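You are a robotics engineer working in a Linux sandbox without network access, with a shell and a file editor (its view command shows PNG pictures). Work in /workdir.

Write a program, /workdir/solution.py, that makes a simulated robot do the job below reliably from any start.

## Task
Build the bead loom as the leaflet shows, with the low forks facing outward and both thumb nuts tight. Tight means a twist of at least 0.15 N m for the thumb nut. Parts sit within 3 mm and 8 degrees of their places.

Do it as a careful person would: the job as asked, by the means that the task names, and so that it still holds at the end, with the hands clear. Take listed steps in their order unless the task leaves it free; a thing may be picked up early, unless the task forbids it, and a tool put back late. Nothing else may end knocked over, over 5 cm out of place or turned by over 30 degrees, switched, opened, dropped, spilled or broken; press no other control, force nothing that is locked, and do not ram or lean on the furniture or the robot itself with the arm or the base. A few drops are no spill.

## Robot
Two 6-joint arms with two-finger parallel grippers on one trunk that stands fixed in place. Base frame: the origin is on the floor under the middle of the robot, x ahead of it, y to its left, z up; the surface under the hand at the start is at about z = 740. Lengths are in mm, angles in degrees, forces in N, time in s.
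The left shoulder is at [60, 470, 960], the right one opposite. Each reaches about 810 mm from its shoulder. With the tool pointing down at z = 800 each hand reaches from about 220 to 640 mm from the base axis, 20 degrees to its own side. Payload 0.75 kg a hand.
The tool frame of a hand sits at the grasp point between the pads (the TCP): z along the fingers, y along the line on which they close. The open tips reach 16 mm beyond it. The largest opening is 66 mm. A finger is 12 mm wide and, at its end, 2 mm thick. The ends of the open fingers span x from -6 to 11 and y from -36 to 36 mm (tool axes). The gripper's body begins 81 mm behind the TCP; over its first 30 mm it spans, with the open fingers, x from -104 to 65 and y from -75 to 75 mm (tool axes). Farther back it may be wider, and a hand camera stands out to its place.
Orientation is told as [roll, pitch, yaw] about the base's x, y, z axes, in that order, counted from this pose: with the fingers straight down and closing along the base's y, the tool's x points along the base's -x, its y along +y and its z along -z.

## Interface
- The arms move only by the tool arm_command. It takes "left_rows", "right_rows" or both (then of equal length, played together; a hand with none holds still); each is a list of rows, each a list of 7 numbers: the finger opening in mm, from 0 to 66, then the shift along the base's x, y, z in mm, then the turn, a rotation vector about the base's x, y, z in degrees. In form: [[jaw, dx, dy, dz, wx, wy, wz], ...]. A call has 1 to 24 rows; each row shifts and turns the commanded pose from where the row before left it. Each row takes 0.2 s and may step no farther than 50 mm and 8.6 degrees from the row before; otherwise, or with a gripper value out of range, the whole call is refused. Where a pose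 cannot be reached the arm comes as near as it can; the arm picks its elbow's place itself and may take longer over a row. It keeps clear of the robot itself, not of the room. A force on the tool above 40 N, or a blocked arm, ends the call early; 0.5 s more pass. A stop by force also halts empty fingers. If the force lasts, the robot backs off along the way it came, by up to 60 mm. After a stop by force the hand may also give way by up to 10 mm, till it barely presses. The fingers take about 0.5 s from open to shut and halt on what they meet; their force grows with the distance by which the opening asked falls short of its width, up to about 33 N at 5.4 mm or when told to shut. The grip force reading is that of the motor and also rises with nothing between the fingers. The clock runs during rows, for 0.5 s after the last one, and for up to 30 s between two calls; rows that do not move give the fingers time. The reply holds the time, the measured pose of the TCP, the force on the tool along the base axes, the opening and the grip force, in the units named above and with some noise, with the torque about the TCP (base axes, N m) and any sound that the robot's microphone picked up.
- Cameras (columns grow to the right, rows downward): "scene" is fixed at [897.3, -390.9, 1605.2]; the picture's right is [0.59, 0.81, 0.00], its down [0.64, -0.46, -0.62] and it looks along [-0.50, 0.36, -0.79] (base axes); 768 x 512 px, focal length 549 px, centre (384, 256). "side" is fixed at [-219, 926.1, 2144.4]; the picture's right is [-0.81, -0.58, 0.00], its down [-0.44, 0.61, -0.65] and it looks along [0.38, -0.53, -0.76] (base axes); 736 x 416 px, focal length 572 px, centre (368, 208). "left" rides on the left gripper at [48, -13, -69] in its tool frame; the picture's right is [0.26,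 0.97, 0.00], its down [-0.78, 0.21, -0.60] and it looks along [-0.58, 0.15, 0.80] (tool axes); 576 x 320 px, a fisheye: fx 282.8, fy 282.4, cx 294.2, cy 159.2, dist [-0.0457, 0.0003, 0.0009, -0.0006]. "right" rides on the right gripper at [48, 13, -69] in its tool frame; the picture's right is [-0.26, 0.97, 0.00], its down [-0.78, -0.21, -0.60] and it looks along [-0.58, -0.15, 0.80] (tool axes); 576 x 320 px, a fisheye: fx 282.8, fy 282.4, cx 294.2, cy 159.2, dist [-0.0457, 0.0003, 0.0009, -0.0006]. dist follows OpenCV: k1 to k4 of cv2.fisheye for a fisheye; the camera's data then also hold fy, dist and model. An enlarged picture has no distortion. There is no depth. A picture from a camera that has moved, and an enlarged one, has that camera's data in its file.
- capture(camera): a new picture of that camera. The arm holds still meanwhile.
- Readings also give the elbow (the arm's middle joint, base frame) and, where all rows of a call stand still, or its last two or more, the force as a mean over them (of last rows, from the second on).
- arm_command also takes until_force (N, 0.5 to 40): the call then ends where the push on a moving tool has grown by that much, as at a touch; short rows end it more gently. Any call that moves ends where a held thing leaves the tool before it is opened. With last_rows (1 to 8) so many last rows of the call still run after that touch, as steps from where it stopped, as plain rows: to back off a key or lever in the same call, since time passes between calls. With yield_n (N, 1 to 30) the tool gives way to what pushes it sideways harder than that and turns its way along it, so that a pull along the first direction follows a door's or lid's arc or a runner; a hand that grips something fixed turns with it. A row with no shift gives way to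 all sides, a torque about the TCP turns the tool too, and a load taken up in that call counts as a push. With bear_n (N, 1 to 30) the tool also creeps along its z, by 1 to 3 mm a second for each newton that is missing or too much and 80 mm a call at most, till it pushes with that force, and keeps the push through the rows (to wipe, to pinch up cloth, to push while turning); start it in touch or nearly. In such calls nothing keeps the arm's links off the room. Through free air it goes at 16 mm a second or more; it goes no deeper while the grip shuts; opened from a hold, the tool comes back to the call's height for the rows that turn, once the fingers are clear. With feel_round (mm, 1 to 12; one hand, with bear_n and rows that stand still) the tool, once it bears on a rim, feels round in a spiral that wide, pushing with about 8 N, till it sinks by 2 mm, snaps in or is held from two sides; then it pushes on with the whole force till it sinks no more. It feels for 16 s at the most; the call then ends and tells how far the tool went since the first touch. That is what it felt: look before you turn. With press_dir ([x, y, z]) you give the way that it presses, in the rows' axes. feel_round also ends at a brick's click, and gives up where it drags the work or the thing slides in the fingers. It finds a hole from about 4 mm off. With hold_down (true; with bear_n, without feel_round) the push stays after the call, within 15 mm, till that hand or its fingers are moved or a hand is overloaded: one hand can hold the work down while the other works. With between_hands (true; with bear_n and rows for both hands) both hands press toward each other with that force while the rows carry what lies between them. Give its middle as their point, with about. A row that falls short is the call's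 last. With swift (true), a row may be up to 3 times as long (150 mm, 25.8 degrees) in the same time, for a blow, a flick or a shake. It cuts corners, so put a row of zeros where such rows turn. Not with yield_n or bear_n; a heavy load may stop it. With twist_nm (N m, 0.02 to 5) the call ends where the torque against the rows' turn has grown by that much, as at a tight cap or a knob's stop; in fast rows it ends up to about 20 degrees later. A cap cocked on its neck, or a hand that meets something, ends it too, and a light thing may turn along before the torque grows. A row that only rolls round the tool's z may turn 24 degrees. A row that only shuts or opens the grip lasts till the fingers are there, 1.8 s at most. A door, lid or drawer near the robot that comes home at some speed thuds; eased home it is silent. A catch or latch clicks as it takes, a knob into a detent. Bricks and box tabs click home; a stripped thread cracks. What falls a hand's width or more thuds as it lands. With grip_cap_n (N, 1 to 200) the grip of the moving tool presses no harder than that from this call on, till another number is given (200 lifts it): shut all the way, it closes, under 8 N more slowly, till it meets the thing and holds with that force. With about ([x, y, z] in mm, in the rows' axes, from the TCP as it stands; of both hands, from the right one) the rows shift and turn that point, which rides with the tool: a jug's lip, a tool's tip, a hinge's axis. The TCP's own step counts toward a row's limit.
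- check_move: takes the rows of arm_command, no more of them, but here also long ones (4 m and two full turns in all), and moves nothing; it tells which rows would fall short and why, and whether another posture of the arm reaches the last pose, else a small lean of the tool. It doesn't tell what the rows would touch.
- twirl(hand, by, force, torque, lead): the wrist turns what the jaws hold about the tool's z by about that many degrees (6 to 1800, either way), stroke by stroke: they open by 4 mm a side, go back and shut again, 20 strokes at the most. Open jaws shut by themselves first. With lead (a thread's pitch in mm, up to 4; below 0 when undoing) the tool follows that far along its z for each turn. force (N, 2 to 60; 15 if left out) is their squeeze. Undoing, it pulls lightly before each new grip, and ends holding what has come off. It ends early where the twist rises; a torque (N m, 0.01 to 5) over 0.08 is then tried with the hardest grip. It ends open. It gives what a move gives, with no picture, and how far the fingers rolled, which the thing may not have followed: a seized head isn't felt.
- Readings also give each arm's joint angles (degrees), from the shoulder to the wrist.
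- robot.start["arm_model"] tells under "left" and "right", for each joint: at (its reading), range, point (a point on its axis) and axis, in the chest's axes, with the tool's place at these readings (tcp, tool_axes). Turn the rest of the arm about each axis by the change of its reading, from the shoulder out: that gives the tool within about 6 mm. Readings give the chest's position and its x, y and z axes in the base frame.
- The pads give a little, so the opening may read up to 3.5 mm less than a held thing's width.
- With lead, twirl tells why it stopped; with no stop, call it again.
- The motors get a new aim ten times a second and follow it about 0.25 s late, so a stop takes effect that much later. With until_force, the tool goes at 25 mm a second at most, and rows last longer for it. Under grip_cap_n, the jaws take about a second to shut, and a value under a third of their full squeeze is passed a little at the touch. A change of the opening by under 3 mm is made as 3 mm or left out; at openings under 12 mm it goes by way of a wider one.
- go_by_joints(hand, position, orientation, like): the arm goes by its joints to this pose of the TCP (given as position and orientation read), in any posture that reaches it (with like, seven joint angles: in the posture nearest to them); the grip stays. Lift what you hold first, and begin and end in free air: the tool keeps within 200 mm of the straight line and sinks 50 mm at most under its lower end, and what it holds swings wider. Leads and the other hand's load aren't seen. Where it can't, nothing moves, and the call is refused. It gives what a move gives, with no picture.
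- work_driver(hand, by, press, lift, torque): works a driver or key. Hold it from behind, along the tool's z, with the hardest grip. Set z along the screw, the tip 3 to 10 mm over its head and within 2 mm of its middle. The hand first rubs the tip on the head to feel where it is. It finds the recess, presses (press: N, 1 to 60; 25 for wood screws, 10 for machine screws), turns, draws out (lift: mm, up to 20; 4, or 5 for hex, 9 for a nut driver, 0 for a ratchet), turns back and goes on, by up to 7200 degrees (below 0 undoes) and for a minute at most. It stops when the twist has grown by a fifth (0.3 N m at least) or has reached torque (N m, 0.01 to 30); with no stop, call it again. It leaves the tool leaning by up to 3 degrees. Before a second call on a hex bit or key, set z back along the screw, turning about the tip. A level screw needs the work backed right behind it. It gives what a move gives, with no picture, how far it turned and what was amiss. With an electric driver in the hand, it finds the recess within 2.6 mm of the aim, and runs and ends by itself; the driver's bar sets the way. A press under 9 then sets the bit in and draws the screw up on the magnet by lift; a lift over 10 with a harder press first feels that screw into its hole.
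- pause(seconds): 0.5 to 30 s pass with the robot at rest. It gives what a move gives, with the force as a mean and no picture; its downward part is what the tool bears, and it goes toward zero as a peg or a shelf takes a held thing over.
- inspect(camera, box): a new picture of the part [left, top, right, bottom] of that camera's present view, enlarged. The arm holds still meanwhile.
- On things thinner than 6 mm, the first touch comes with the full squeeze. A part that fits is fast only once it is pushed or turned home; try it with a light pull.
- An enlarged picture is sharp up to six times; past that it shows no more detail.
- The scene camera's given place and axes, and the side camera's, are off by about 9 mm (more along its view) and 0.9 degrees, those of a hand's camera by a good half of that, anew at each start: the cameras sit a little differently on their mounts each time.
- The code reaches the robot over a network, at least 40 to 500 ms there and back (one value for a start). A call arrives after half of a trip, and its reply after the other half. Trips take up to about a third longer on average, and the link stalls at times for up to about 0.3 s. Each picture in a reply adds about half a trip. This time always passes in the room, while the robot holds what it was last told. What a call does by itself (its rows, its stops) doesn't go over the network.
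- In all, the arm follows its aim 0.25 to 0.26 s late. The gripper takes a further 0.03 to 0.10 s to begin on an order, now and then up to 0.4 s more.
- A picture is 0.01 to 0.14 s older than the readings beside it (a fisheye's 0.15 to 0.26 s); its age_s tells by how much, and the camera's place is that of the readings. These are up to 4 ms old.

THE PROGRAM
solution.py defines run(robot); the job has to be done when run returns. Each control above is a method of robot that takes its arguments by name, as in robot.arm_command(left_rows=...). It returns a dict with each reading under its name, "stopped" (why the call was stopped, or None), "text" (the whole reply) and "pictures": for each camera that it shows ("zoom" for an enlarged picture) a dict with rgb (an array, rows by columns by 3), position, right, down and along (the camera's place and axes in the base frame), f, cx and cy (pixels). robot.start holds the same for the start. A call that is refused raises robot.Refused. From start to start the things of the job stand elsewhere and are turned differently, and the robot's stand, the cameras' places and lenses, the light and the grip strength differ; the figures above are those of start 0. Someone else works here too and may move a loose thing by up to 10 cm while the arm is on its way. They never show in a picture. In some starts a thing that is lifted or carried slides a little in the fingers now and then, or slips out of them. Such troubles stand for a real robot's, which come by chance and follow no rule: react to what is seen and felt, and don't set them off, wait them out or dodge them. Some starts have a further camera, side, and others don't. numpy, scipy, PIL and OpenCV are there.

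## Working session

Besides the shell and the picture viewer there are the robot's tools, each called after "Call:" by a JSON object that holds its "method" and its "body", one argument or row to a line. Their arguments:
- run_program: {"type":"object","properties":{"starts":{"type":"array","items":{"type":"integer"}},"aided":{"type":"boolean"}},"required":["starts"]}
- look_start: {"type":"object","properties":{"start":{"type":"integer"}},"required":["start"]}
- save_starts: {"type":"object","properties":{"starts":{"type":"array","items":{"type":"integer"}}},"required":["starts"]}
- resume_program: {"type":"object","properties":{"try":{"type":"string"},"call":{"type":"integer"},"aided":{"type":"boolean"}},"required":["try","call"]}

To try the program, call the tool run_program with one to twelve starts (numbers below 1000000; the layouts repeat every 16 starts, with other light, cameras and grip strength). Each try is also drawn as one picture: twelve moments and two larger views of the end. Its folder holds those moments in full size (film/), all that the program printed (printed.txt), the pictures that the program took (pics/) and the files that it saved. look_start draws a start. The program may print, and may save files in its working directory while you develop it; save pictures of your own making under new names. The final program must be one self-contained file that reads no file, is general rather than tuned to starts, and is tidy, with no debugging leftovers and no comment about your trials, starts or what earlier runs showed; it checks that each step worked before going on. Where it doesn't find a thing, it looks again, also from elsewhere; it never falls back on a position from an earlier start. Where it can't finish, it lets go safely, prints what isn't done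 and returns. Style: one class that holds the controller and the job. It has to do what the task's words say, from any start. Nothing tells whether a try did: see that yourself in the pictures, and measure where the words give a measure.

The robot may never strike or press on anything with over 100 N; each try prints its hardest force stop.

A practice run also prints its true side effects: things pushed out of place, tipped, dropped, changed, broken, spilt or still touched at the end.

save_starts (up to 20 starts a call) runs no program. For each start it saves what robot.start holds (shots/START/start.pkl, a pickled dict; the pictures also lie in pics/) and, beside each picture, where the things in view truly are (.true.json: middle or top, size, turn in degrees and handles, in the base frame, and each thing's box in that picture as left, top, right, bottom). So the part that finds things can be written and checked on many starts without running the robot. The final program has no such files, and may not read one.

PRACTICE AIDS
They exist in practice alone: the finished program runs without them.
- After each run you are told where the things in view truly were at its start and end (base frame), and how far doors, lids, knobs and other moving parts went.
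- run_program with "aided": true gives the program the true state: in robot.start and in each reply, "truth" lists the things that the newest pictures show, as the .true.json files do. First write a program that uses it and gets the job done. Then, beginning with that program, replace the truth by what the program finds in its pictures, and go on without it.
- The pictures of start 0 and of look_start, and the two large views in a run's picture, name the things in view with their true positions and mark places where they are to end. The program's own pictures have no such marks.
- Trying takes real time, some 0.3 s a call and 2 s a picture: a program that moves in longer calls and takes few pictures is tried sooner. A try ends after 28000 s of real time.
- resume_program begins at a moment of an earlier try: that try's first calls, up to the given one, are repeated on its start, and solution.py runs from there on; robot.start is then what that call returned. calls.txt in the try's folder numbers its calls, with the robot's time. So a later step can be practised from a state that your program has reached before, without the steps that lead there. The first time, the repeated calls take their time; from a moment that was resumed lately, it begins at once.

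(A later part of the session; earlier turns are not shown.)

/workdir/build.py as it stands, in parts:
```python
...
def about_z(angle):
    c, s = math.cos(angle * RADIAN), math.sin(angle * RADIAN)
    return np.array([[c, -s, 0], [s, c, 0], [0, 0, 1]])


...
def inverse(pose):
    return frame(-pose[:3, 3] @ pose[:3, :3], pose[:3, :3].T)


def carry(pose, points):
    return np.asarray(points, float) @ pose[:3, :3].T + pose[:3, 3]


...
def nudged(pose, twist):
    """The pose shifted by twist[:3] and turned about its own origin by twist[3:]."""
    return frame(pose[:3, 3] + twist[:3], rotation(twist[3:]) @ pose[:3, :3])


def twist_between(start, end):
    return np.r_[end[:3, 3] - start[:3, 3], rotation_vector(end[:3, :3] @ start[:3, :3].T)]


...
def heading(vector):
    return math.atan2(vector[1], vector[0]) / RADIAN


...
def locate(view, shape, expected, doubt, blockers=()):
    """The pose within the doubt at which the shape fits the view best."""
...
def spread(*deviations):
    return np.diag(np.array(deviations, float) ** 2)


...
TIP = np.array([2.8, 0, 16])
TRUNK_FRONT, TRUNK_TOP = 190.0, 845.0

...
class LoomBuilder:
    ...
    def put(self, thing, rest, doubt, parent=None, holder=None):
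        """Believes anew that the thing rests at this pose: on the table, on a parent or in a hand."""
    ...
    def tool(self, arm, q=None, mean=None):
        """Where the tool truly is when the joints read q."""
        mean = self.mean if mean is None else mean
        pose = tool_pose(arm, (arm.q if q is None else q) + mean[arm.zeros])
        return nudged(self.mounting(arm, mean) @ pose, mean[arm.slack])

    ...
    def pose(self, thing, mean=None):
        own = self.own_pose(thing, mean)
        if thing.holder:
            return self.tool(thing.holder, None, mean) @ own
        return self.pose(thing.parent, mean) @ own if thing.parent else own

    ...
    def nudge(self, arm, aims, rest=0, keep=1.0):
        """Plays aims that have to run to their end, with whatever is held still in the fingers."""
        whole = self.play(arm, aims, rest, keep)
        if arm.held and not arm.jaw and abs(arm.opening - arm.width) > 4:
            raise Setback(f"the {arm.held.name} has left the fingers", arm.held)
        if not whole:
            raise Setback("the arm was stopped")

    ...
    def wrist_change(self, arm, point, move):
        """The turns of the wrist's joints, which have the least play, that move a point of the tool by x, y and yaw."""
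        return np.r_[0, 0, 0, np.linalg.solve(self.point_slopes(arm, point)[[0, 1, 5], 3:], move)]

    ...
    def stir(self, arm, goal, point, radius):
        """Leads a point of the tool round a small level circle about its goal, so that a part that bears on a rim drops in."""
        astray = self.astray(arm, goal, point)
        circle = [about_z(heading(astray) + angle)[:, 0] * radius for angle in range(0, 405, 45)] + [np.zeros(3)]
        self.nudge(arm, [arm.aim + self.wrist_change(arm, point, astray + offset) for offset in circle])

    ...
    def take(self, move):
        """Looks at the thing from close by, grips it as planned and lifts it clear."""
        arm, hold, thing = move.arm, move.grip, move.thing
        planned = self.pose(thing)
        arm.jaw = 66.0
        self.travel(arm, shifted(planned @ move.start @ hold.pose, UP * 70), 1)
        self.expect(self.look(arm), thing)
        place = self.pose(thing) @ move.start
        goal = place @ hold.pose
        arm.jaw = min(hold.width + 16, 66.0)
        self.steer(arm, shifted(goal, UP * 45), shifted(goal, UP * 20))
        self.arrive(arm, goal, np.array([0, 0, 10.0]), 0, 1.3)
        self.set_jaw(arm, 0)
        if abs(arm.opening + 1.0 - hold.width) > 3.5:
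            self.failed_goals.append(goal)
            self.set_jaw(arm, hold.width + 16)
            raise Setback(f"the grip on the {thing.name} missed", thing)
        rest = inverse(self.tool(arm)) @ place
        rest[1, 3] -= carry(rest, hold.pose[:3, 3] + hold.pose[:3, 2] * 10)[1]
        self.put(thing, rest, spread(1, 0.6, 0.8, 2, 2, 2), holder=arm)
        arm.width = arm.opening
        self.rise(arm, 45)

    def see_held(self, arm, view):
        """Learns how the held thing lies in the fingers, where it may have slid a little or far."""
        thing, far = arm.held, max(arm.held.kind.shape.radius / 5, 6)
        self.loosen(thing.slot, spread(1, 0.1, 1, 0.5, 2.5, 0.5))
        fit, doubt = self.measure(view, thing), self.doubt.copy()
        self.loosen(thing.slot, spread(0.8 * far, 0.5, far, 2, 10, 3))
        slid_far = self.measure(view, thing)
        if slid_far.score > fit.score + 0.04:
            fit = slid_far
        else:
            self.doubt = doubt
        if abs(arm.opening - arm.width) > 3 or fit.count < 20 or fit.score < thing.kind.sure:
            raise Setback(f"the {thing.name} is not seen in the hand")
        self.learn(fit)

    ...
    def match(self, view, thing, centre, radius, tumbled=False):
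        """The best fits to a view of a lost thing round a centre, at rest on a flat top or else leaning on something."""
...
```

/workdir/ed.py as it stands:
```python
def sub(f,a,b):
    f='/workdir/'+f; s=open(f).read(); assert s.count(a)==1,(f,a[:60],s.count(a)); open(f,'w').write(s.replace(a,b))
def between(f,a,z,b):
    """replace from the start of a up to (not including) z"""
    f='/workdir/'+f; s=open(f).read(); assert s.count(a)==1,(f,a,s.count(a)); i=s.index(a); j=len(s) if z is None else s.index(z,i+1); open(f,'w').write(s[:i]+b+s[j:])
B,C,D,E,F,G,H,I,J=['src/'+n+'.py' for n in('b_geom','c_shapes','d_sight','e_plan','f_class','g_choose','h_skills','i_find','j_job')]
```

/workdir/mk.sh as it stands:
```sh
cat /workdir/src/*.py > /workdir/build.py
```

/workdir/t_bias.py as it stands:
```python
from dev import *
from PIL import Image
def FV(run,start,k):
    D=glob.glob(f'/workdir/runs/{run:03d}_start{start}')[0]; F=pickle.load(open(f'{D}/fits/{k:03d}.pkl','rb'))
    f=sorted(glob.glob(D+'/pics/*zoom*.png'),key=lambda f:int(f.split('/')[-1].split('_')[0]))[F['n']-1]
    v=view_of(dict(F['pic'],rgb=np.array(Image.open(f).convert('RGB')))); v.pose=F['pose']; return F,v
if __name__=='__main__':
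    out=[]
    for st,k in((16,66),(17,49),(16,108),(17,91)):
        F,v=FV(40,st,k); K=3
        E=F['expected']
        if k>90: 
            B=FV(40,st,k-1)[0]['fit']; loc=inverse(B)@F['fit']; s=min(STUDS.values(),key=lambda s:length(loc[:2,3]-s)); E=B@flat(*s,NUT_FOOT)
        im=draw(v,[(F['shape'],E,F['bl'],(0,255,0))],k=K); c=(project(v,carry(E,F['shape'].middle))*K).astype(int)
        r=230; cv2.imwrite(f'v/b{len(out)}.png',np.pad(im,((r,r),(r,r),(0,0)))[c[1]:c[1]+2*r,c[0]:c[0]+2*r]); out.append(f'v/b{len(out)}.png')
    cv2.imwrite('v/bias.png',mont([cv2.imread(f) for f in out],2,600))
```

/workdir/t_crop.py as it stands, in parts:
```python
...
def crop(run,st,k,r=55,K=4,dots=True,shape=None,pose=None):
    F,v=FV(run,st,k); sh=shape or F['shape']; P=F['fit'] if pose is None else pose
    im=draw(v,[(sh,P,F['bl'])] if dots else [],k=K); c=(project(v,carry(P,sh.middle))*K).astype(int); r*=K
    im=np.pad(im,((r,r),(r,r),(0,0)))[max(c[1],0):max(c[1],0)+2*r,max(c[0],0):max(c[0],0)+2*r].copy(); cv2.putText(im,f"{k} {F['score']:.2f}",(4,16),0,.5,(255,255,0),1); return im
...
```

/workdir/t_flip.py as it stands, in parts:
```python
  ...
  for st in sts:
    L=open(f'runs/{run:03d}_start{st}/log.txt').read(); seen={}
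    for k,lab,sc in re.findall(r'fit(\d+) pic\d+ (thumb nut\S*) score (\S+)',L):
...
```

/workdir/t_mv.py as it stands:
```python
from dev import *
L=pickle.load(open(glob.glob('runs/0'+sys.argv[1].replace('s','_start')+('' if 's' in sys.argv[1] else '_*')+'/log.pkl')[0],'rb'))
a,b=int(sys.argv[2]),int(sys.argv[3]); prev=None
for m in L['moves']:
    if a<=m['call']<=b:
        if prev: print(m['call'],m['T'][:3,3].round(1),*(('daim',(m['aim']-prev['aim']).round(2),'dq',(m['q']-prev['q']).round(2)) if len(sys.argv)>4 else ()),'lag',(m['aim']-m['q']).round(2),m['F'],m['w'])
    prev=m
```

```bash
cd /workdir; grep -n "does not go in" -A36 runs/050_start60/log.txt | grep -v "fit.*base score" | cut -c1-130 | head -40; python3 - <<'E'
import cv2,numpy as np
L=[160,161,178,179]
ims=[cv2.resize(cv2.imread(f'runs/050_start60/fits/{n:03d}.jpg'),(720,505)) for n in L]
cv2.imwrite('v/a.png',np.vstack([np.hstack(ims[i:i+2]) for i in (0,2)]))
E
grep "fit16[06] \|fit178 \|fit157 " runs/050_start60/log.txt; python3 t_mv.py 50s60 655 690 | cut -c1-170
```

```text
365:[732] REPORT Setback: the upright does not go in.
366-[751]   lower [2.1  1.86] F [-2.6 -6.2 11.7] 14 calls
368-[760]   fit182 pic86 upright score 0.32 proof 0.32 n 54 sur 2.8 [ 2.2 -1.2 -2.   6.9  2.9  0. ]
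369-[760]   fit183 pic86 upright score 0.24 proof 0.24 n 156 sur 5.4 [-10.3  -1.5   2.1   3.5  -1.3  -1.2]
370-[760]   match upright pic86 close 2s 0.75@395,2,66/32/t0 0.75@395,2,66/32/t0 0.39@397,13,48/128/t90 0.00@528,5,48/-68/t90
371-[760]   fit184 pic86 upright score 0.75 proof 0.75 n 122 sur 0.3 [ 0.  -0.   0.2  0.   0.  -0. ]
372-[766]   fit185 pic87 upright score 0.70 proof 0.70 n 109 sur 1.3 [-0.3 -0.1 -0.8  0.1 -0.1  0. ]
373-[766] RECOG upright True [395.  -0. 806.] 130
374-[766] MOVE upright [392.  -0. 774.] right lean 27 w 12 cost 4.0 to seat [-122.   80.   20.]
376-[772]   fit187 pic88 upright score 0.66 proof 0.66 n 107 sur 1.0 [-0.2 -0.1 -0.1  0.  -0.1  0.1]
377-[779]   settle 0 [0.21 0.33] rot [ 0.3 -0.4  0.1] 6 calls
379-[785]   fit189 pic89 upright(held) score 0.70 proof 0.70 n 138 sur 0.4 [ 0.1 -0.2  0.3 -0.2 -0.1  0.3]
380-[785]   fit190 pic89 upright(held) score 0.70 proof 0.70 n 138 sur 0.3 [ 0.1 -0.2  0.3 -0.2 -0.1  0.3]
382-[787]   fit192 pic90 upright(held) score 0.72 proof 0.72 n 138 sur 0.1 [ 0.   0.  -0.1  0.  -0.   0. ]
383-[787]   fit193 pic90 upright(held) score 0.72 proof 0.72 n 138 sur 0.0 [ 0.   0.  -0.1  0.  -0.   0. ]
384-[794]   settle 16.0 [ 0.67 13.19] rot [-0.9 -1.  -0.2] 6 calls
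385-[801]   lower [1.4  0.76] F [-3.7 -7.   6.9] 7 calls
387-[807]   fit195 pic91 upright score 0.78 proof 0.78 n 96 sur 1.5 [ 1.   0.1  0.4  0.1 -0.3  0.1]
388-[807]   sits upright True [0.9 0.1 0.4] tilt 0.3
389-[807] MOVE upright [540. 391. 758.] left lean -18 w 12 cost 2.3 to seat [-122.  -20.   20.]
390-[812]   fit196 pic92 parts block score 0.71 proof 0.71 n 497 sur 2.8 [-0.7  0.6  0.1  0.5 -0.2 -0.1]
391-[812]   fit197 pic92 upright score 0.71 proof 0.71 n 127 sur 1.1 [ 0.2 -0.1  0.2  0.  -0.1  0.6]
392-[819]   settle 0 [ 0.26 -3.3 ] rot [-0.2 -0.  -0.3] 6 calls
394-[825]   fit199 pic93 upright(held) score 0.77 proof 0.77 n 95 sur 0.6 [-0.2  0.2  0.3 -0.5  0.8  0.6]
395-[825]   fit200 pic93 upright(held) score 0.77 proof 0.77 n 94 sur 0.4 [-0.2  0.2  0.2 -0.6  1.   0.8]
397-[827]   fit202 pic94 upright(held) score 0.76 proof 0.76 n 88 sur 1.2 [ 0.2  0.1 -0.9 -0.4  0.4  0.4]
398-[827]   fit203 pic94 upright(held) score 0.75 proof 0.75 n 88 sur 0.4 [ 0.1  0.2 -0.9 -0.5  0.7  0.7]
399-[832]   settle 16.0 [ 0.63 15.64] rot [ 0.  -0.1  0.2] 4 calls
400-[839]   lower [0.5  0.24] F [-8.1  7.7  8.2] 7 calls
[649]   fit157 pic78 base score 0.93 proof 0.91 n 97 sur 0.7 [ 0.2 -0.2  0.3 -0.   0.  -0. ]
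[651]   fit160 pic79 base score 0.91 proof 0.81 n 88 sur 0.7 [ 0.1 -0.2  0.1 -0.   0.  -0. ]
[673]   fit166 pic81 base score 0.91 proof 0.79 n 87 sur 0.7 [-0.2  0.1  0.1  0.   0.  -0. ]
[718]   fit178 pic85 base score 0.95 proof 0.83 n 87 sur 0.9 [-0.3 -0.  -0.1  0.   0.   0. ]
655 [533.  -30.9 807.4] lag [ 0.2  -0.73 -0.05 -0.17 -0.28  0.05] [-0.4, -1.0, 2.5] 11.2
656 [531.9 -30.6 804.2] lag [ 0.26 -0.77 -0.33 -0.53 -0.04 -0.18] [-1.4, -3.2, 0.9] 11.2
657 [532.5 -30.6 803.9] lag [ 0.2  -0.78 -0.52 -0.15  0.14 -0.7 ] [0.5, 1.4, 2.0] 11.2
658 [532.6 -30.7 803.8] lag [ 0.22 -0.46 -0.69 -0.19  0.04 -0.2 ] [-1.9, -2.6, 1.8] 11.2
659 [532.6 -30.7 803.7] lag [ 0.2  -0.35 -0.44 -0.2  -0.43  0.08] [-2.8, -3.1, 4.2] 11.2
660 [532.8 -30.7 803.6] lag [ 0.21 -0.15 -0.35 -0.24 -0.73  0.34] [-3.9, -4.5, 6.4] 11.2
661 [532.9 -30.7 803.4] lag [ 0.19  0.06 -0.33 -0.14 -0.95  0.31] [-8.6, -9.7, 8.9] 11.2
662 [533.4 -29.8 803.4] lag [ 0.12  0.09 -0.54  0.42 -0.53 -0.12] [-8.1, -7.9, 11.2] 11.2
663 [533.4 -30.  803.4] lag [ 0.28 -0.02 -0.16  0.   -0.65  0.18] [-8.1, -10.6, 8.4] 11.2
664 [533.6 -30.4 802.7] lag [ 0.53  0.06 -0.3  -0.61 -0.24  0.46] [-10.2, -12.7, 8.4] 10.9
665 [533.1 -30.1 802.4] lag [ 0.42 -0.09 -0.04 -0.33 -0.42  0.42] [-7.5, -10.8, 8.9] 10.9
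666 [533.4 -30.1 802.6] lag [ 0.17 -0.91 -0.25  0.02 -0.06 -0.68] [-4.2, -5.3, 2.8] 10.9
667 [532.6 -30.4 805.3] lag [ 0.16 -2.53 -0.8  -0.41 -0.32 -0.  ] [-0.1, -0.5, -3.9] 10.9
668 [532.5 -31.7 837. ] lag [ 0.13 -1.99 -2.03 -0.04  0.27 -0.41] [-0.1, -0.5, -4.8] 10.9
669 [535.9 -28.6 858.3] lag [-0.12 -2.05 -1.7  -0.29  0.05 -0.26] [-1.6, 0.2, -5.4] 10.9
670 [533.7 -27.9 857.2] lag [ 0.39 -2.03 -0.07 -0.51 -0.32  0.47] [1.3, 0.1, -2.0] 10.9
672 [535.4 -30.8 822.3] lag [-0.09 -1.07  0.58 -0.56 -0.86  0.76] [-0.4, -0.1, 2.1] 10.9
674 [533.  -28.2 815.7] lag [ 0.43 -0.98  0.27 -0.84 -0.43  0.77] [2.4, 4.0, 1.7] 10.9
675 [533.7 -29.4 813.9] lag [ 0.35 -0.63 -0.03 -0.48 -0.41  0.57] [1.9, 1.8, 3.0] 10.9
676 [534.  -29.2 809.8] lag [ 0.33 -0.74  0.11 -0.46 -0.37  0.55] [2.4, 1.7, 2.7] 10.9
677 [533.9 -29.4 807.6] lag [ 0.33 -0.72  0.01 -0.46 -0.25  0.47] [0.3, 1.4, 2.9] 10.9
678 [533.8 -29.3 805.6] lag [ 0.33 -0.68 -0.14 -0.51 -0.02  0.4 ] [2.0, 0.7, 3.4] 10.9
679 [533.9 -29.1 803.7] lag [ 0.31 -0.74  0.11 -0.58 -0.19  0.38] [1.4, 0.6, 4.1] 10.9
680 [534.  -28.8 803.6] lag [ 0.27 -0.47 -0.02 -0.49 -0.13  0.32] [-2.6, -3.7, 5.0] 10.9
681 [534.2 -28.5 803.8] lag [ 0.18 -0.39  0.27 -0.3  -0.39  0.45] [-9.0, -11.2, 6.2] 10.9
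682 [534.3 -28.4 803.7] lag [ 0.16 -0.14  0.23 -0.24 -0.38  0.47] [-6.2, -8.8, 8.9] 10.9
683 [534.8 -28.  803.8] lag [ 0.13 -0.    0.4  -0.13 -0.34  0.4 ] [2.5, 3.9, 10.2] 10.9
684 [534.9 -28.  803.8] lag [0.15 0.03 0.34 0.05 0.27 0.21] [-3.3, -4.9, 8.7] 10.9
685 [533.6 -30.5 802.4] lag [ 0.25 -0.02  0.38 -0.13  0.04  0.25] [-6.4, -9.4, 7.8] 10.9
686 [533.5 -30.3 802.2] lag [ 0.15  0.11  0.52  0.15 -0.42  0.03] [-5.3, -5.9, 10.4] 10.9
687 [534.3 -29.7 802. ] lag [ 0.16  0.17  0.25  0.45 -0.1   0.17] [-5.8, -7.4, 10.5] 10.9
688 [533.7 -30.  801.5] lag [ 0.25  0.23  0.18  0.18 -0.12  0.06] [-3.5, -5.2, 9.8] 10.9
689 [533.5 -30.  801.3] lag [ 0.22 -0.74  0.01 -0.23 -0.18 -0.03] [1.0, 2.1, 5.9] 10.9
690 [532.5 -30.5 802.7] lag [ 0.22 -2.58  0.06 -0.77 -0.44  0.63] [-3.1, -1.9, -4.1] 10.9
```

View /workdir/v/a.png

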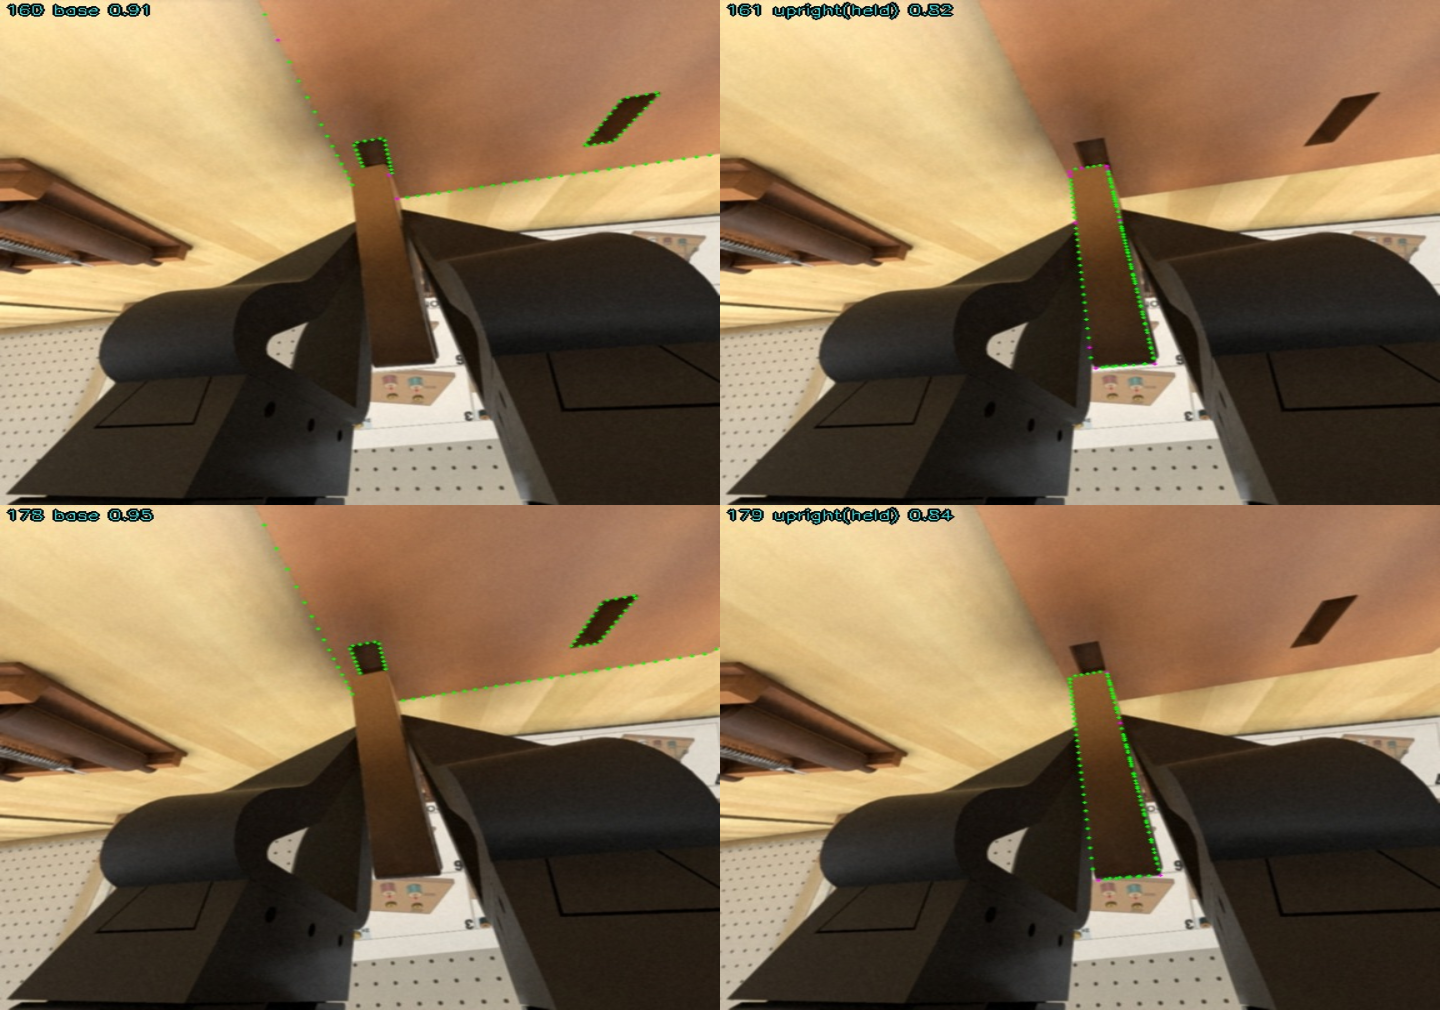

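```bash
cd /workdir; cat > t_up.py <<'E'
import re,glob,numpy as np
rows=[]
for f in sorted(glob.glob('runs/04[1-9]_*/log.txt')+glob.glob('runs/05*/log.txt')):
    t=open(f).read()
    for blk in re.split(r'(?=\[\d+\] (?:MOVE|PULL|REPORT))',t):
        m=re.match(r'\[(\d+)\] MOVE (upright) .*? (left|right) lean (-?\d+) w (\d+) .* to seat',blk)
        if not m: continue
        h=re.findall(r'\(held\) score ([\d.]+) .*sur ([\d.]+) \[(.*)\]',blk)
        if not h: continue
        tw=np.array(h[0][2].split(),float); fin=re.search(r'sits upright \w+ \[(.*)\]',blk)
        rows.append((blk.count('STIR'),len(h)//4,f[5:16],int(m[1]),m[3],int(m[4]),int(m[5]),float(h[0][0]),float(h[0][1]),tw))
print(len(rows),'stirs',np.bincount([r[0] for r in rows]))
T=np.array([r[-1] for r in rows]); print('std',T.std(0).round(2),'median abs',np.median(abs(T),0))
for r in sorted(rows,key=lambda r:-abs(r[-1][5]))[:12]: print(*r)
print()
for r in sorted(rows,key=lambda r:-r[0])[:12]: print(*r)
E
python3 t_up.py
```

```text
126 stirs [87 26  8  1  2  0  0  0  0  0  0  0  1  0  0  0  1]
std [0.4  0.55 0.88 0.98 0.77 0.8 ] median abs [0.2 0.3 0.3 0.3 0.3 0.5]
16 4 050_start60 631 right -27 12 0.83 3.1 [-0.4 -1.4 -0.1  0.3  0.7 -4.4]
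0 0 042_start25 644 left 0 12 0.63 3.9 [ 0.2  1.8 -4.5  2.4 -0.7  2.3]
2 1 050_start55 681 right -9 12 0.7 2.2 [ 0.5 -0.5 -1.7 -3.5  0.3 -2.2]
4 1 050_start55 793 right -9 12 0.72 2.1 [ 0.9 -0.9  0.6 -1.4 -1.2 -2. ]
0 0 041_start21 703 right -9 12 0.76 1.4 [ 0.6  0.1  0.2  0.4 -1.1 -1.7]
0 1 050_start54 602 right -27 12 0.81 1.3 [-0.7 -0.3 -0.5  0.8  2.  -1.5]
0 0 045_start39 690 left 0 12 0.76 1.4 [ 0.1  1.3  1.   0.1 -0.5  1.3]
1 1 049_start43 717 right -18 12 0.78 1.0 [-0.6  0.1  0.5  0.9  0.5 -1.3]
1 1 049_start41 743 left 0 12 0.72 0.6 [ 0.1 -0.1  0.2 -0.1  0.1  1.2]
0 0 041_start18 794 right 0 12 0.76 0.9 [ 0.3 -0.5  0.1 -0.  -0.6 -1.1]
12 1 045_start29 764 right -18 12 0.73 1.1 [ 0.1 -0.8  0.2 -2.1  0.5 -1.1]
0 0 045_start39 834 right 0 12 0.76 1.0 [ 0.4  0.2  0.5  0.6 -0.6 -1.1]

16 4 050_start60 631 right -27 12 0.83 3.1 [-0.4 -1.4 -0.1  0.3  0.7 -4.4]
12 1 045_start29 764 right -18 12 0.73 1.1 [ 0.1 -0.8  0.2 -2.1  0.5 -1.1]
4 1 049_start42 924 left 0 12 0.8 0.9 [-0.3 -0.2  0.6 -0.6  0.  -0.9]
4 1 050_start55 793 right -9 12 0.72 2.1 [ 0.9 -0.9  0.6 -1.4 -1.2 -2. ]
3 0 045_start39 757 right -9 12 0.77 1.0 [ 0.3 -0.5  0.5 -2.2 -0.7 -0.8]
2 0 042_start20 803 left -36 12 0.8 1.0 [ 0.2 -0.4  0.4 -2.2 -0.3  0.7]
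2 0 042_start24 885 left 0 12 0.73 0.3 [ 0.1  0.  -0.3  0.5 -0.  -0.2]
2 0 042_start27 698 left -9 12 0.8 1.0 [-0.8  0.1  0.1  0.3  2.5  0.3]
2 0 042_start27 737 left 0 12 0.8 0.4 [-0.1  0.   0.3  0.   0.   0.6]
2 1 049_start42 816 left 0 12 0.71 0.7 [-0.2 -0.  -0.5  0.3  0.5  0.9]
2 1 050_start52 718 right -18 12 0.73 0.6 [ 0.1 -0.2 -0.3 -0.  -0.1 -1. ]
2 1 050_start52 759 left -27 12 0.8 0.9 [-0.3  0.8  0.1  1.5  0.6 -0.1]
```

```bash
cd /workdir; cat t_crop.py | head -20; sed -n 60,274p src/d_sight.py
```

```text
from t_bias import *
def crop(run,st,k,r=55,K=4,dots=True,shape=None,pose=None):
    F,v=FV(run,st,k); sh=shape or F['shape']; P=F['fit'] if pose is None else pose
    im=draw(v,[(sh,P,F['bl'])] if dots else [],k=K); c=(project(v,carry(P,sh.middle))*K).astype(int); r*=K
    im=np.pad(im,((r,r),(r,r),(0,0)))[max(c[1],0):max(c[1],0)+2*r,max(c[0],0):max(c[0],0)+2*r].copy(); cv2.putText(im,f"{k} {F['score']:.2f}",(4,16),0,.5,(255,255,0),1); return im
if __name__=='__main__':
    run,st=int(sys.argv[1]),int(sys.argv[2]); r=int(sys.argv[3]); ks=[int(a) for a in sys.argv[4:]]
    cv2.imwrite('v/crop.png',mont([crop(run,st,k,r,dots=k>0) if k>0 else crop(run,st,-k,r,dots=False) for k in ks],4,300))

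def contours(view, shape, pose, blockers):
    """The points and directions, in the shape's frame, of the edges that the view can show."""
    eye = carry(inverse(pose), view.pose[:3, 3])
    edges = edges_toward(shape, eye)
    edges = edges[inside(view, project(view, carry(pose, edges[:, :3])))]
    edges = edges[~hidden(edges[:, :3], eye, shape.solids + placed(blockers, inverse(pose)))]
    edges = edges[np.unique(project(view, carry(pose, edges[:, :3])) // 3 @ (1, 1000), return_index=True)[1]]
    return edges[:, :3], edges[:, 3:]


def imaged(view, pose, points, tangents):
    """Pixels and unit normals of edge points."""
    pixels = project(view, carry(pose, points))
    along = unit(project(view, carry(pose, points + 0.1 * tangents)) - pixels)
    return pixels, along[:, ::-1] * (1, -1)


def edge_profiles(view, pixels, normals, reach):
    """How clearly an edge runs across each normal, at each whole pixel from -reach to reach."""
    along = normals[:, ::-1] * (1, -1)
    grid = (pixels[:, None, None] + normals[:, None, None] * np.arange(-reach - 2, reach + 3)[:, None, None]
            + along[:, None, None] * np.array([-1.5, 0, 1.5])[:, None])
    colours = sample(view.image, grid)
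    across = np.linalg.norm((colours[:, 2:] - colours[:, :-2]).mean(2), axis=-1) / 2
    lengthwise = np.linalg.norm(colours[:, 1:-1, 2] - colours[:, 1:-1, 0], axis=-1) / 3
    return across, across ** 2 / (across ** 2 + 4 * lengthwise ** 2 + FAINT ** 2)


def edge_offsets(view, pixels, normals, width):
    """For each point the offset of the likeliest edge within about width pixels, and its clearness."""
    reach = int(2.5 * width) + 2
    strength, clearness = edge_profiles(view, pixels, normals, reach)
    before, middle, after = strength[:, :-2], strength[:, 1:-1], strength[:, 2:]
    peak = (middle > before) & (middle >= after)
    offsets = np.arange(-reach, reach + 1) + np.where(
        peak, (after - before) / np.maximum(2 * (2 * middle - before - after), 1e-9), 0)
    merit = peak * clearness[:, 1:-1] * np.exp(-0.5 * (offsets / width) ** 2)
    rank = merit * np.minimum(middle, 0.15) ** 0.5
    best = np.arange(len(pixels)), rank.argmax(1)
    return offsets[best], merit[best]


def edge_slopes(view, pose, points, normals):
    """Pixels that each point moves along its normal for a unit twist of the pose."""
    arms = points @ pose[:3, :3].T
    local = (arms + pose[:3, 3] - view.pose[:3, 3]) @ view.pose[:3, :3]
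    depth = local[:, 2:]
    slopes = np.c_[normals, -(normals * local[:, :2]).sum(1, keepdims=True) / depth] * view.f / depth
    slopes = slopes @ view.pose[:3, :3].T
    return np.c_[slopes, np.cross(arms, slopes) * RADIAN]


def refine(view, shape, pose, expected, doubt, blockers=(), width=4.0):
    """Draws the shape's edges onto those of the view; doubt is the covariance about the expected pose."""
    prior = np.linalg.inv(doubt)
    found = Record(pose=pose, start=expected, weight=np.zeros((6, 6)), score=0.0, weakest=0.0, count=0, size=shape.radius)
    for step in range(12):
        if step % 4 == 0:
            points, tangents = contours(view, shape, pose, blockers)
        if len(points) < 8:
            return found
        pixels, normals = imaged(view, pose, points, tangents)
        offsets, merit = edge_offsets(view, pixels, normals, width)
        slopes = edge_slopes(view, pose, points, normals)
        weight = slopes.T * merit / (0.7 * width) ** 2
        change = np.linalg.solve(weight @ slopes + prior, weight @ offsets + prior @ twist_between(pose, expected))
        pose, width = nudged(pose, change), max(1.2, width * 0.78)
    weakest = np.linalg.eigvals(np.linalg.solve(normals.T @ normals + np.eye(2) * 1e-3, normals.T * merit @ normals)).real.min()
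    return Record(pose=pose, start=expected, weight=weight @ slopes * min(1.0, 80 / len(points)), score=float(merit.mean()),
                  weakest=weakest, count=len(points), size=shape.radius)


def edge_field(image):
    """Per pixel a complex number: its size tells how clear an edge is, its angle twice the edge's normal."""
    across, down = (cv2.Sobel(image, cv2.CV_32F, *order, scale=1 / 8) for order in ((1, 0), (0, 1)))
    doubled = ((across + 1j * down) ** 2).sum(-1)
    return doubled / ((across ** 2 + down ** 2).sum(-1) + FAINT ** 2)


def spread_edges(view, level):
    """For eight directions, how near each pixel of the halved view lies to an edge; each level looks twice as far."""
    if not view.spreads:
        field = edge_field(view.image)
        sharp = [np.maximum((field * np.exp(-0.25j * math.pi * k)).real, 0).astype(np.float32) ** 2 for k in range(8)]
        view.spreads.append(np.array([cv2.pyrDown(cv2.dilate(layer, np.ones((3, 3)))) for layer in sharp]))
    while len(view.spreads) <= level:
        size = 2 ** len(view.spreads) + 1
        disc = cv2.getStructuringElement(cv2.MORPH_ELLIPSE, (size, size))
        view.spreads.append(np.array([cv2.blur(cv2.dilate(layer, disc), (size, size)) for layer in view.spreads[-1]]))
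    return view.spreads[level]


def guesses(view, shape, expected, doubt, blockers):
    """The most promising poses within the doubt, from a swarm that draws together step by step."""
    points, tangents = contours(view, shape, expected, blockers)
    if len(points) < 8:
        return []
    chance = np.random.default_rng(0)
    some = chance.permutation(len(points))[:140]
    pixels, normals = imaged(view, expected, points[some], tangents[some])
    slopes = np.stack([edge_slopes(view, expected, points[some], 0 * normals + axis) for axis in np.eye(2)], 1)
    root = np.linalg.cholesky(doubt)
    slopes = slopes @ root
    layers = np.round(np.arctan2(normals[:, 1], normals[:, 0]) * 8 / math.pi).astype(int) % 8
    moves, ways = np.linalg.eigh(np.einsum("nij,nik->jk", slopes, slopes) / len(some))
    moves = np.sqrt(np.maximum(moves, 1e-6))
    swarm = chance.normal(size=(2500, 6)) * 1.3
    for level in [*range(int(np.clip(math.log2(length(moves) / 4), 0, 3)), -1, -1), 0]:
        nearness = spread_edges(view, level)
        spots = np.rint((pixels + np.einsum("nij,kj->kni", slopes, swarm)) / 2).astype(int)
        spots = np.clip(spots, 0, np.array(nearness.shape[:0:-1]) - 1)
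        merit = nearness[layers, spots[..., 1], spots[..., 0]].mean(1) - 0.003 * (swarm ** 2).sum(1)
        leaders = swarm[distinct((swarm @ ways) * moves, merit, 2.0 * 2 ** level, 12)]
        steps = chance.normal(size=(len(leaders), 120, 6)) * np.minimum(1.6 * 2 ** level / moves, 0.6)
        swarm = np.vstack([leaders, (leaders[:, None] + steps @ ways.T).reshape(-1, 6)])
    return [nudged(expected, root @ twist) for twist in leaders[:4]]


def distinct(places, merit, apart, count):
    """Indices of the best places that lie apart from each other."""
    merit, chosen = np.array(merit, float), []
    while len(chosen) < count and np.isfinite(merit.max()):
        chosen.append(int(merit.argmax()))
        merit[np.linalg.norm(places - places[chosen[-1]], axis=1) < apart] = -np.inf
    return chosen


def credit(fit):
    """A fit's score, which counts less where only a few edges are in view."""
    return fit.score * min(fit.count, 40) / 40


def proof(fit):
    """How surely a fit shows the thing: many edges have to match, and in every direction, unlike those of a plain ridge."""
    return min(fit.score, fit.weakest + 0.1) * min(fit.count / (40 if fit.size < 100 else 100), 1)


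def locate(view, shape, expected, doubt, blockers=()):
    """The pose within the doubt at which the shape fits the view best."""
    prior = np.linalg.inv(doubt)

    def merit(fit):
        twist = twist_between(expected, fit.pose)
        return credit(fit) - 0.003 * twist @ prior @ twist

    starts = [expected] + guesses(view, shape, expected, doubt, blockers)
    return max((refine(view, shape, pose, expected, doubt, blockers) for pose in starts), key=merit)


def outline(shape, way):
    """An even sample of the edges that the shape shows to an eye in this direction."""
    if way not in shape.outlines:
        eye = shape.middle + unit(way) * (200 + 2 * shape.radius)
        edges = edges_toward(shape, eye)
        edges = edges[~hidden(edges[:, :3], eye, shape.solids)]
        edges = edges[np.unique(np.cross(edges[:, :3], unit(way)) // 1.5, axis=0, return_index=True)[1]]
        count = 60 if shape.radius < 70 else 160
        shape.outlines[way] = edges[np.linspace(0, len(edges) - 1, count).round().astype(int)]
    return shape.outlines[way]


def sweep(view, shape, stances, places, step):
    """How well the shape's edges meet those of the view, at each of some neighbouring places in each stance."""
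    centre, eye, axes = places.mean(0), view.pose[:3, 3], stances[:, :3, :3]
    ways = np.rint(5 * unit(eye - centre) @ axes).astype(int)
    edges = np.array([outline(shape, tuple(way)) for way in ways.tolist()])
    points = edges[..., :3] @ axes.swapaxes(1, 2) + stances[:, None, :3, 3]
    along = project(view, centre + points + edges[..., 3:] @ axes.swapaxes(1, 2)) - project(view, centre + points)
    layers = np.rint(np.arctan2(-along[..., 0], along[..., 1]) * 8 / math.pi).astype(np.int32) % 8
    nearness = spread_edges(view, int(np.clip(round(math.log2(step * view.f / length(eye - centre) / 4)), 0, 3)))
    nearness = np.pad(nearness - 0.5 * nearness.mean(0), ((0, 0), (1, 1), (1, 1)), constant_values=0.15)
    _, rows, columns = nearness.shape
    x, y, z = np.moveaxis(points @ view.pose[:3, :3], -1, 0).astype(np.float32)
    merits = []
    for dx, dy, dz in ((places - eye) @ view.pose[:3, :3]).tolist():
        scale = float(view.f / 2) / np.maximum(z + dz, 1)
        column = np.clip((x + dx) * scale + float(view.centre[0] / 2 + 1.5), 0, columns - 1).astype(np.int32)
        row = np.clip((y + dy) * scale + float(view.centre[1] / 2 + 1.5), 0, rows - 1).astype(np.int32)
        merits.append(nearness.take((layers * rows + row) * columns + column).mean(1))
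    return np.array(merits)


def proposals(view, shape, stances, places, step, count):
    """The likeliest poses of the shape, in one of the stances at one of the places."""
    tile = max(0.3 * length(places.mean(0) - view.pose[:3, 3]), shape.radius)
    tiles = places[:, :2] // tile @ (1, 1000)
    merits = np.zeros((len(places), len(stances)))
    for number in np.unique(tiles):
        merits[tiles == number] = sweep(view, shape, stances, places[tiles == number], step)
    best = np.argsort(-merits, axis=None)[:60 * count]
    poses = [shifted(stances[index % len(stances)], places[index // len(stances)]) for index in best]
    marks = np.array([carry(pose, shape.middle + np.eye(3) * shape.radius).ravel() for pose in poses])
    return [poses[index] for index in distinct(marks, merits.flat[best], 4 * step, count)]


def likeliest(fits):
    """Of the fits at the place of the surest one, that which accounts for the most edges."""
    surest = max(fits, key=proof)
    return max((fit for fit in fits if length(fit.middle - surest.middle) < 8), key=lambda fit: fit.count * (proof(fit) - 0.3))


def has_colour(view, pose, colour):
    """Whether the thread of a spool, or a nut, at this pose has the colour. Only a hand's view is sharp enough for brass."""
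    if colour == "brass":
        points = list(itertools.product((-5, 0, 5), (-5, 0, 5), (4, 10)))
    else:
        facing = unit(carry(inverse(pose), view.pose[:3, 3]) * (1, 1, 0))
        points = [about_z(angle) @ facing * 16 + UP * height for angle in (-30, 0, 30) for height in (10, 16, 22)]
    red, green, blue = np.median(sample(view.image, project(view, carry(pose, points))), 0)
    return {None: True, "teal": green - red > 0.1, "red": red - green > 0.4, "brass": green - blue > 0.4 or not view.arm}[colour]


def spread(*deviations):
    return np.diag(np.array(deviations, float) ** 2)
```

```bash
cd /workdir; grep -n "def FV" -A6 t_bias.py | cut -c1-220; cat > t_up2.py <<'E'
from t_crop import *
import re
def tight(F,s):
    R=F['expected'][:3,:3]; H=np.zeros((2,6)); H[0,3:]=R[:,0]; H[1,3:]=R[:,2]
    return np.linalg.inv(np.linalg.inv(F['doubt'])+H.T@H/s**2)
ims=[]
for run,st,call in [(50,60,631),(50,55,681),(50,55,793),(45,29,764),(45,39,757),(42,20,803),(50,52,759),(42,25,644)]:
    t=open(f'runs/{run:03d}_start{st}/log.txt').read(); t=t[t.index(f'[{call}] MOVE'):]
    k=int(re.search(r'fit(\d+) pic\d+ upright\(held',t)[1]); F,v=FV(run,st,k); R=F['expected'][:3,:3]
    def show(f): w=twist_between(F['expected'],f.pose); return f'{f.score:.2f} n{f.count} {(w[:3]@R).round(1)} {(w[3:]@R).round(1)}'
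    a=locate(v,F['shape'],F['expected'],F['doubt'],F['bl']); b=locate(v,F['shape'],F['expected'],tight(F,0.6),F['bl'])
    print(run,st,k,show(a),'|',show(b))
    if len(ims)<12: ims+=[crop(run,st,k,80,3,False),crop(run,st,k,80,3,pose=a.pose),crop(run,st,k,80,3,pose=b.pose)]
cv2.imwrite('v/a.png',np.vstack([np.hstack(ims[i:i+3]) for i in (0,3,9)]))
E
python3 t_up2.py
```

```text
3:def FV(run,start,k):
4-    D=glob.glob(f'/workdir/runs/{run:03d}_start{start}')[0]; F=pickle.load(open(f'{D}/fits/{k:03d}.pkl','rb'))
5-    f=sorted(glob.glob(D+'/pics/*zoom*.png'),key=lambda f:int(f.split('/')[-1].split('_')[0]))[F['n']-1]
6-    v=view_of(dict(F['pic'],rgb=np.array(Image.open(f).convert('RGB')))); v.pose=F['pose']; return F,v
7-if __name__=='__main__':
8-    out=[]
9-    for st,k in((16,66),(17,49),(16,108),(17,91)):
50 60 158 0.83 n109 [-0.4 -1.4 -0.1] [ 0.3  0.8 -4.4] | 0.77 n122 [-0.3  0.   0. ] [ 0.2  0.4 -0.9]
50 55 161 0.70 n144 [ 0.4  0.6 -1.7] [-0.  -3.5 -2.2] | 0.70 n143 [ 0.4  0.5 -1.7] [-0.1 -3.4 -2. ]
50 55 191 0.72 n134 [0.8 1.  0.6] [ 1.3 -1.3 -2. ] | 0.71 n142 [-0.7  0.3 -0.2] [ 0.6  0.9 -0.8]
45 29 171 0.73 n140 [0.7 0.3 0.2] [ 0.2 -2.1 -1.2] | 0.76 n137 [-0.2  0.2 -0.6] [ 0.2 -0.4 -1. ]
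45 39 167 0.77 n140 [0.5 0.2 0.5] [ 0.3 -2.3 -0.8] | 0.77 n139 [0.5 0.1 0.5] [ 0.3 -2.3 -0.7]
42 20 166 0.80 n89 [0.4 0.2 0.4] [ 0.5 -2.2  0.7] | 0.80 n89 [0.4 0.2 0.4] [ 0.5 -2.2  0.5]
50 52 190 0.80 n94 [0.8 0.2 0.1] [ 0.5 -1.5 -0.1] | 0.81 n93 [0.8 0.3 0. ] [ 0.4 -1.4 -0.1]
42 25 147 0.63 n150 [ 1.7 -0.4 -4.5] [-0.9 -2.3  2.3] | 0.67 n151 [ 1.6 -0.3 -4.8] [-0.6 -3.2  1.8]
```

View /workdir/v/a.png

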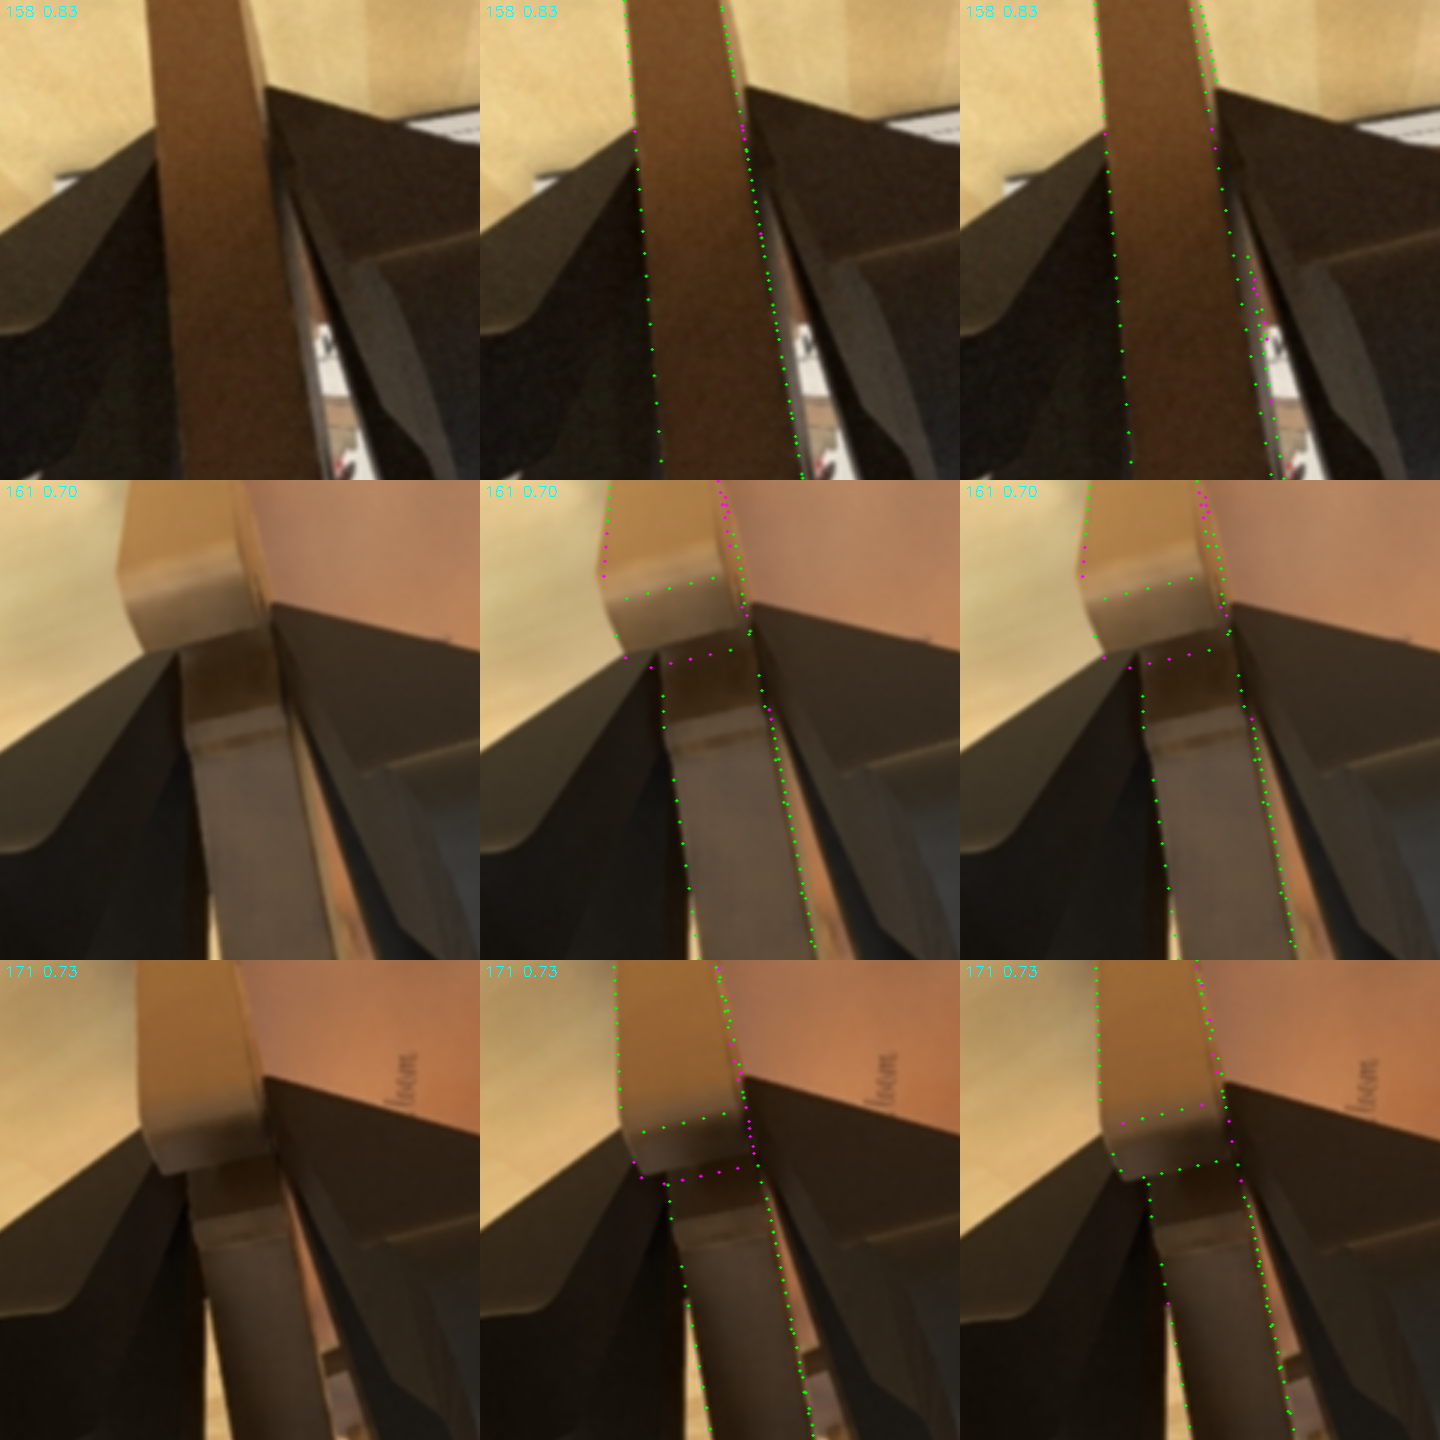

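```bash
cd /workdir; python3 - <<'E'
from ed import *
sub(H,"""        rest = inverse(self.tool(arm)) @ place
        rest[1, 3] -= carry(rest, hold.pose[:3, 3] + hold.pose[:3, 2] * 10)[1]
        self.put(thing, rest, spread(1, 0.6, 0.8, 2, 2, 2), holder=arm)
""","""        offset = twist_between(np.eye(4), inverse(goal) @ self.tool(arm)) * ALONG_PADS
        self.put(thing, inverse(hold.pose @ nudged(np.eye(4), offset)), spread(1, 0.5, 0.8, 0.6, 2, 0.6), holder=arm)
""")
sub(H,"spread(1, 0.1, 1, 0.5, 2.5, 0.5)","spread(1, 0.1, 1, 0.2, 2.5, 0.2)")
sub(H,"spread(0.8 * far, 0.5, far, 2, 10, 3)","spread(0.8 * far, 0.3, far, 0.6, 10, 0.6)")
sub(E,"TRUNK_FRONT, TRUNK_TOP =","ALONG_PADS = (1, 0, 1, 0, 1, 0)\nTRUNK_FRONT, TRUNK_TOP =")
sub(F,"""        circle = [about_z(heading(astray) + angle)[:, 0] * radius for angle in range(0, 405, 45)] + [np.zeros(3)]
        self.nudge(arm, [arm.aim + self.wrist_change(arm, point, astray + offset) for offset in circle])""",
"""        circle = [about_z(heading(astray) + 45 * step) @ (radius, 0, radius / 2 * (-1) ** step) for step in range(9)]
        self.nudge(arm, [arm.aim + self.wrist_change(arm, point, astray + offset) for offset in circle + [np.zeros(3)]])""")
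sub(F,"Leads a point of the tool round a small level circle about its goal, so that a part that bears on a rim drops in.","Leads a point of the tool round its goal, turning it to and fro, so that a part that bears on a rim drops in.")
E
sh mk.sh; grep -n "red spool is not seen" -B14 -A8 runs/050_start46/log.txt | cut -c1-140; awk 'length>130{print FILENAME": "FNR": "length}' src/*.py; python3 -m pyflakes build.py 2>&1 | head
```

```text
119-[123]   fit47 pic27 base score 0.92 proof 0.77 n 83 sur 1.0 [ 3.2 -5.5 -0.4 -0.  -0.1  0. ]
120-[128]   fit48 pic28 base score 0.83 proof 0.83 n 271 sur 1.0 [-2.9  2.   0.3  0.1  0.1 -0.1]
121-[128]   pulled [ 490.4   27.5 -112.5]
122-[128] PULL left [-122.  -20.   20.] [ 490.4   27.5 -112.5] -> [405.9 -53.7 -87.2]
123-[133]   fit49 pic29 base score 0.86 proof 0.86 n 273 sur 2.9 [-1.5  0.5 -2.3  0.2  0.   0. ]
124-[139]   settle 11 [ 0.78 11.75] rot [-0.2 -0.   0.1] 4 calls
125-[145]   lower [ 1.55 -1.79] F [-1.7  1.6  3.8] 6 calls
126-[154]   fit50 pic30 base score 0.90 proof 0.82 n 91 sur 1.9 [-1.   3.4  1.1  0.1 -0.1 -0.3]
127-[160]   fit51 pic31 base score 0.93 proof 0.85 n 91 sur 0.8 [-0.4  3.5  0.2  0.  -0.1 -1.1]
128-[165]   fit52 pic32 base score 0.92 proof 0.86 n 93 sur 0.8 [-1.1  4.   0.   0.  -0.1 -1.9]
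129-[170]   fit53 pic33 base score 0.83 proof 0.83 n 278 sur 1.2 [-1.3  0.2  0.5 -0.1  0.1 -0.1]
130-[170]   pulled [403.7 -49.5 -89.2]
131-[170] MOVE red spool [ 410. -281.  740.] right lean 0 w 33 cost 0.1 to seat [ -2. -62.  20.]
132-[175]   fit54 pic34 red spool score 0.07 proof 0.07 n 104 sur 0.6 [ 0.3  0.1 -0.2 -0.  -0.   0.1]
133:[175] REPORT Setback: the red spool is not seen where it should be.
134-[182]   fit55 pic35 base score 0.94 proof 0.94 n 139 sur 0.8 [-0.5 -1.  -0.1 -0.1  0.  -0. ]
135-[182]   fit56 pic35 bar cradle score 0.69 proof 0.69 n 356 sur 1.1 [ 0.2 -0.4 -0.5  0.   0.1  0. ]
136-[182]   match red spool pic35 close 1s 0.81@461,-254,18/0/t0
137-[182]   fit57 pic35 red spool score 0.82 proof 0.82 n 82 sur 0.9 [ 0.  -0.   0.2 -0.2  0.2 -7.8]
138-[185]   fit58 pic36 red spool score 0.90 proof 0.90 n 82 sur 1.4 [-0.8 -0.8 -0.2  0.   0.1  0.2]
139-[185] RECOG red spool True [ 410. -281.  758.] 130
140-[185] MOVE red spool [ 461. -254.  740.] right lean 0 w 33 cost 0.1 to seat [ -2. -62.  20.]
141-[188]   fit59 pic37 red spool score 0.85 proof 0.85 n 111 sur 1.1 [ 0.3 -0.3 -0.1  0.1 -0.3  0. ]
src/f_class.py: 171: 132
src/i_find.py: 28: 131
src/i_find.py: 87: 131
python3.13: No module named pyflakes
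```

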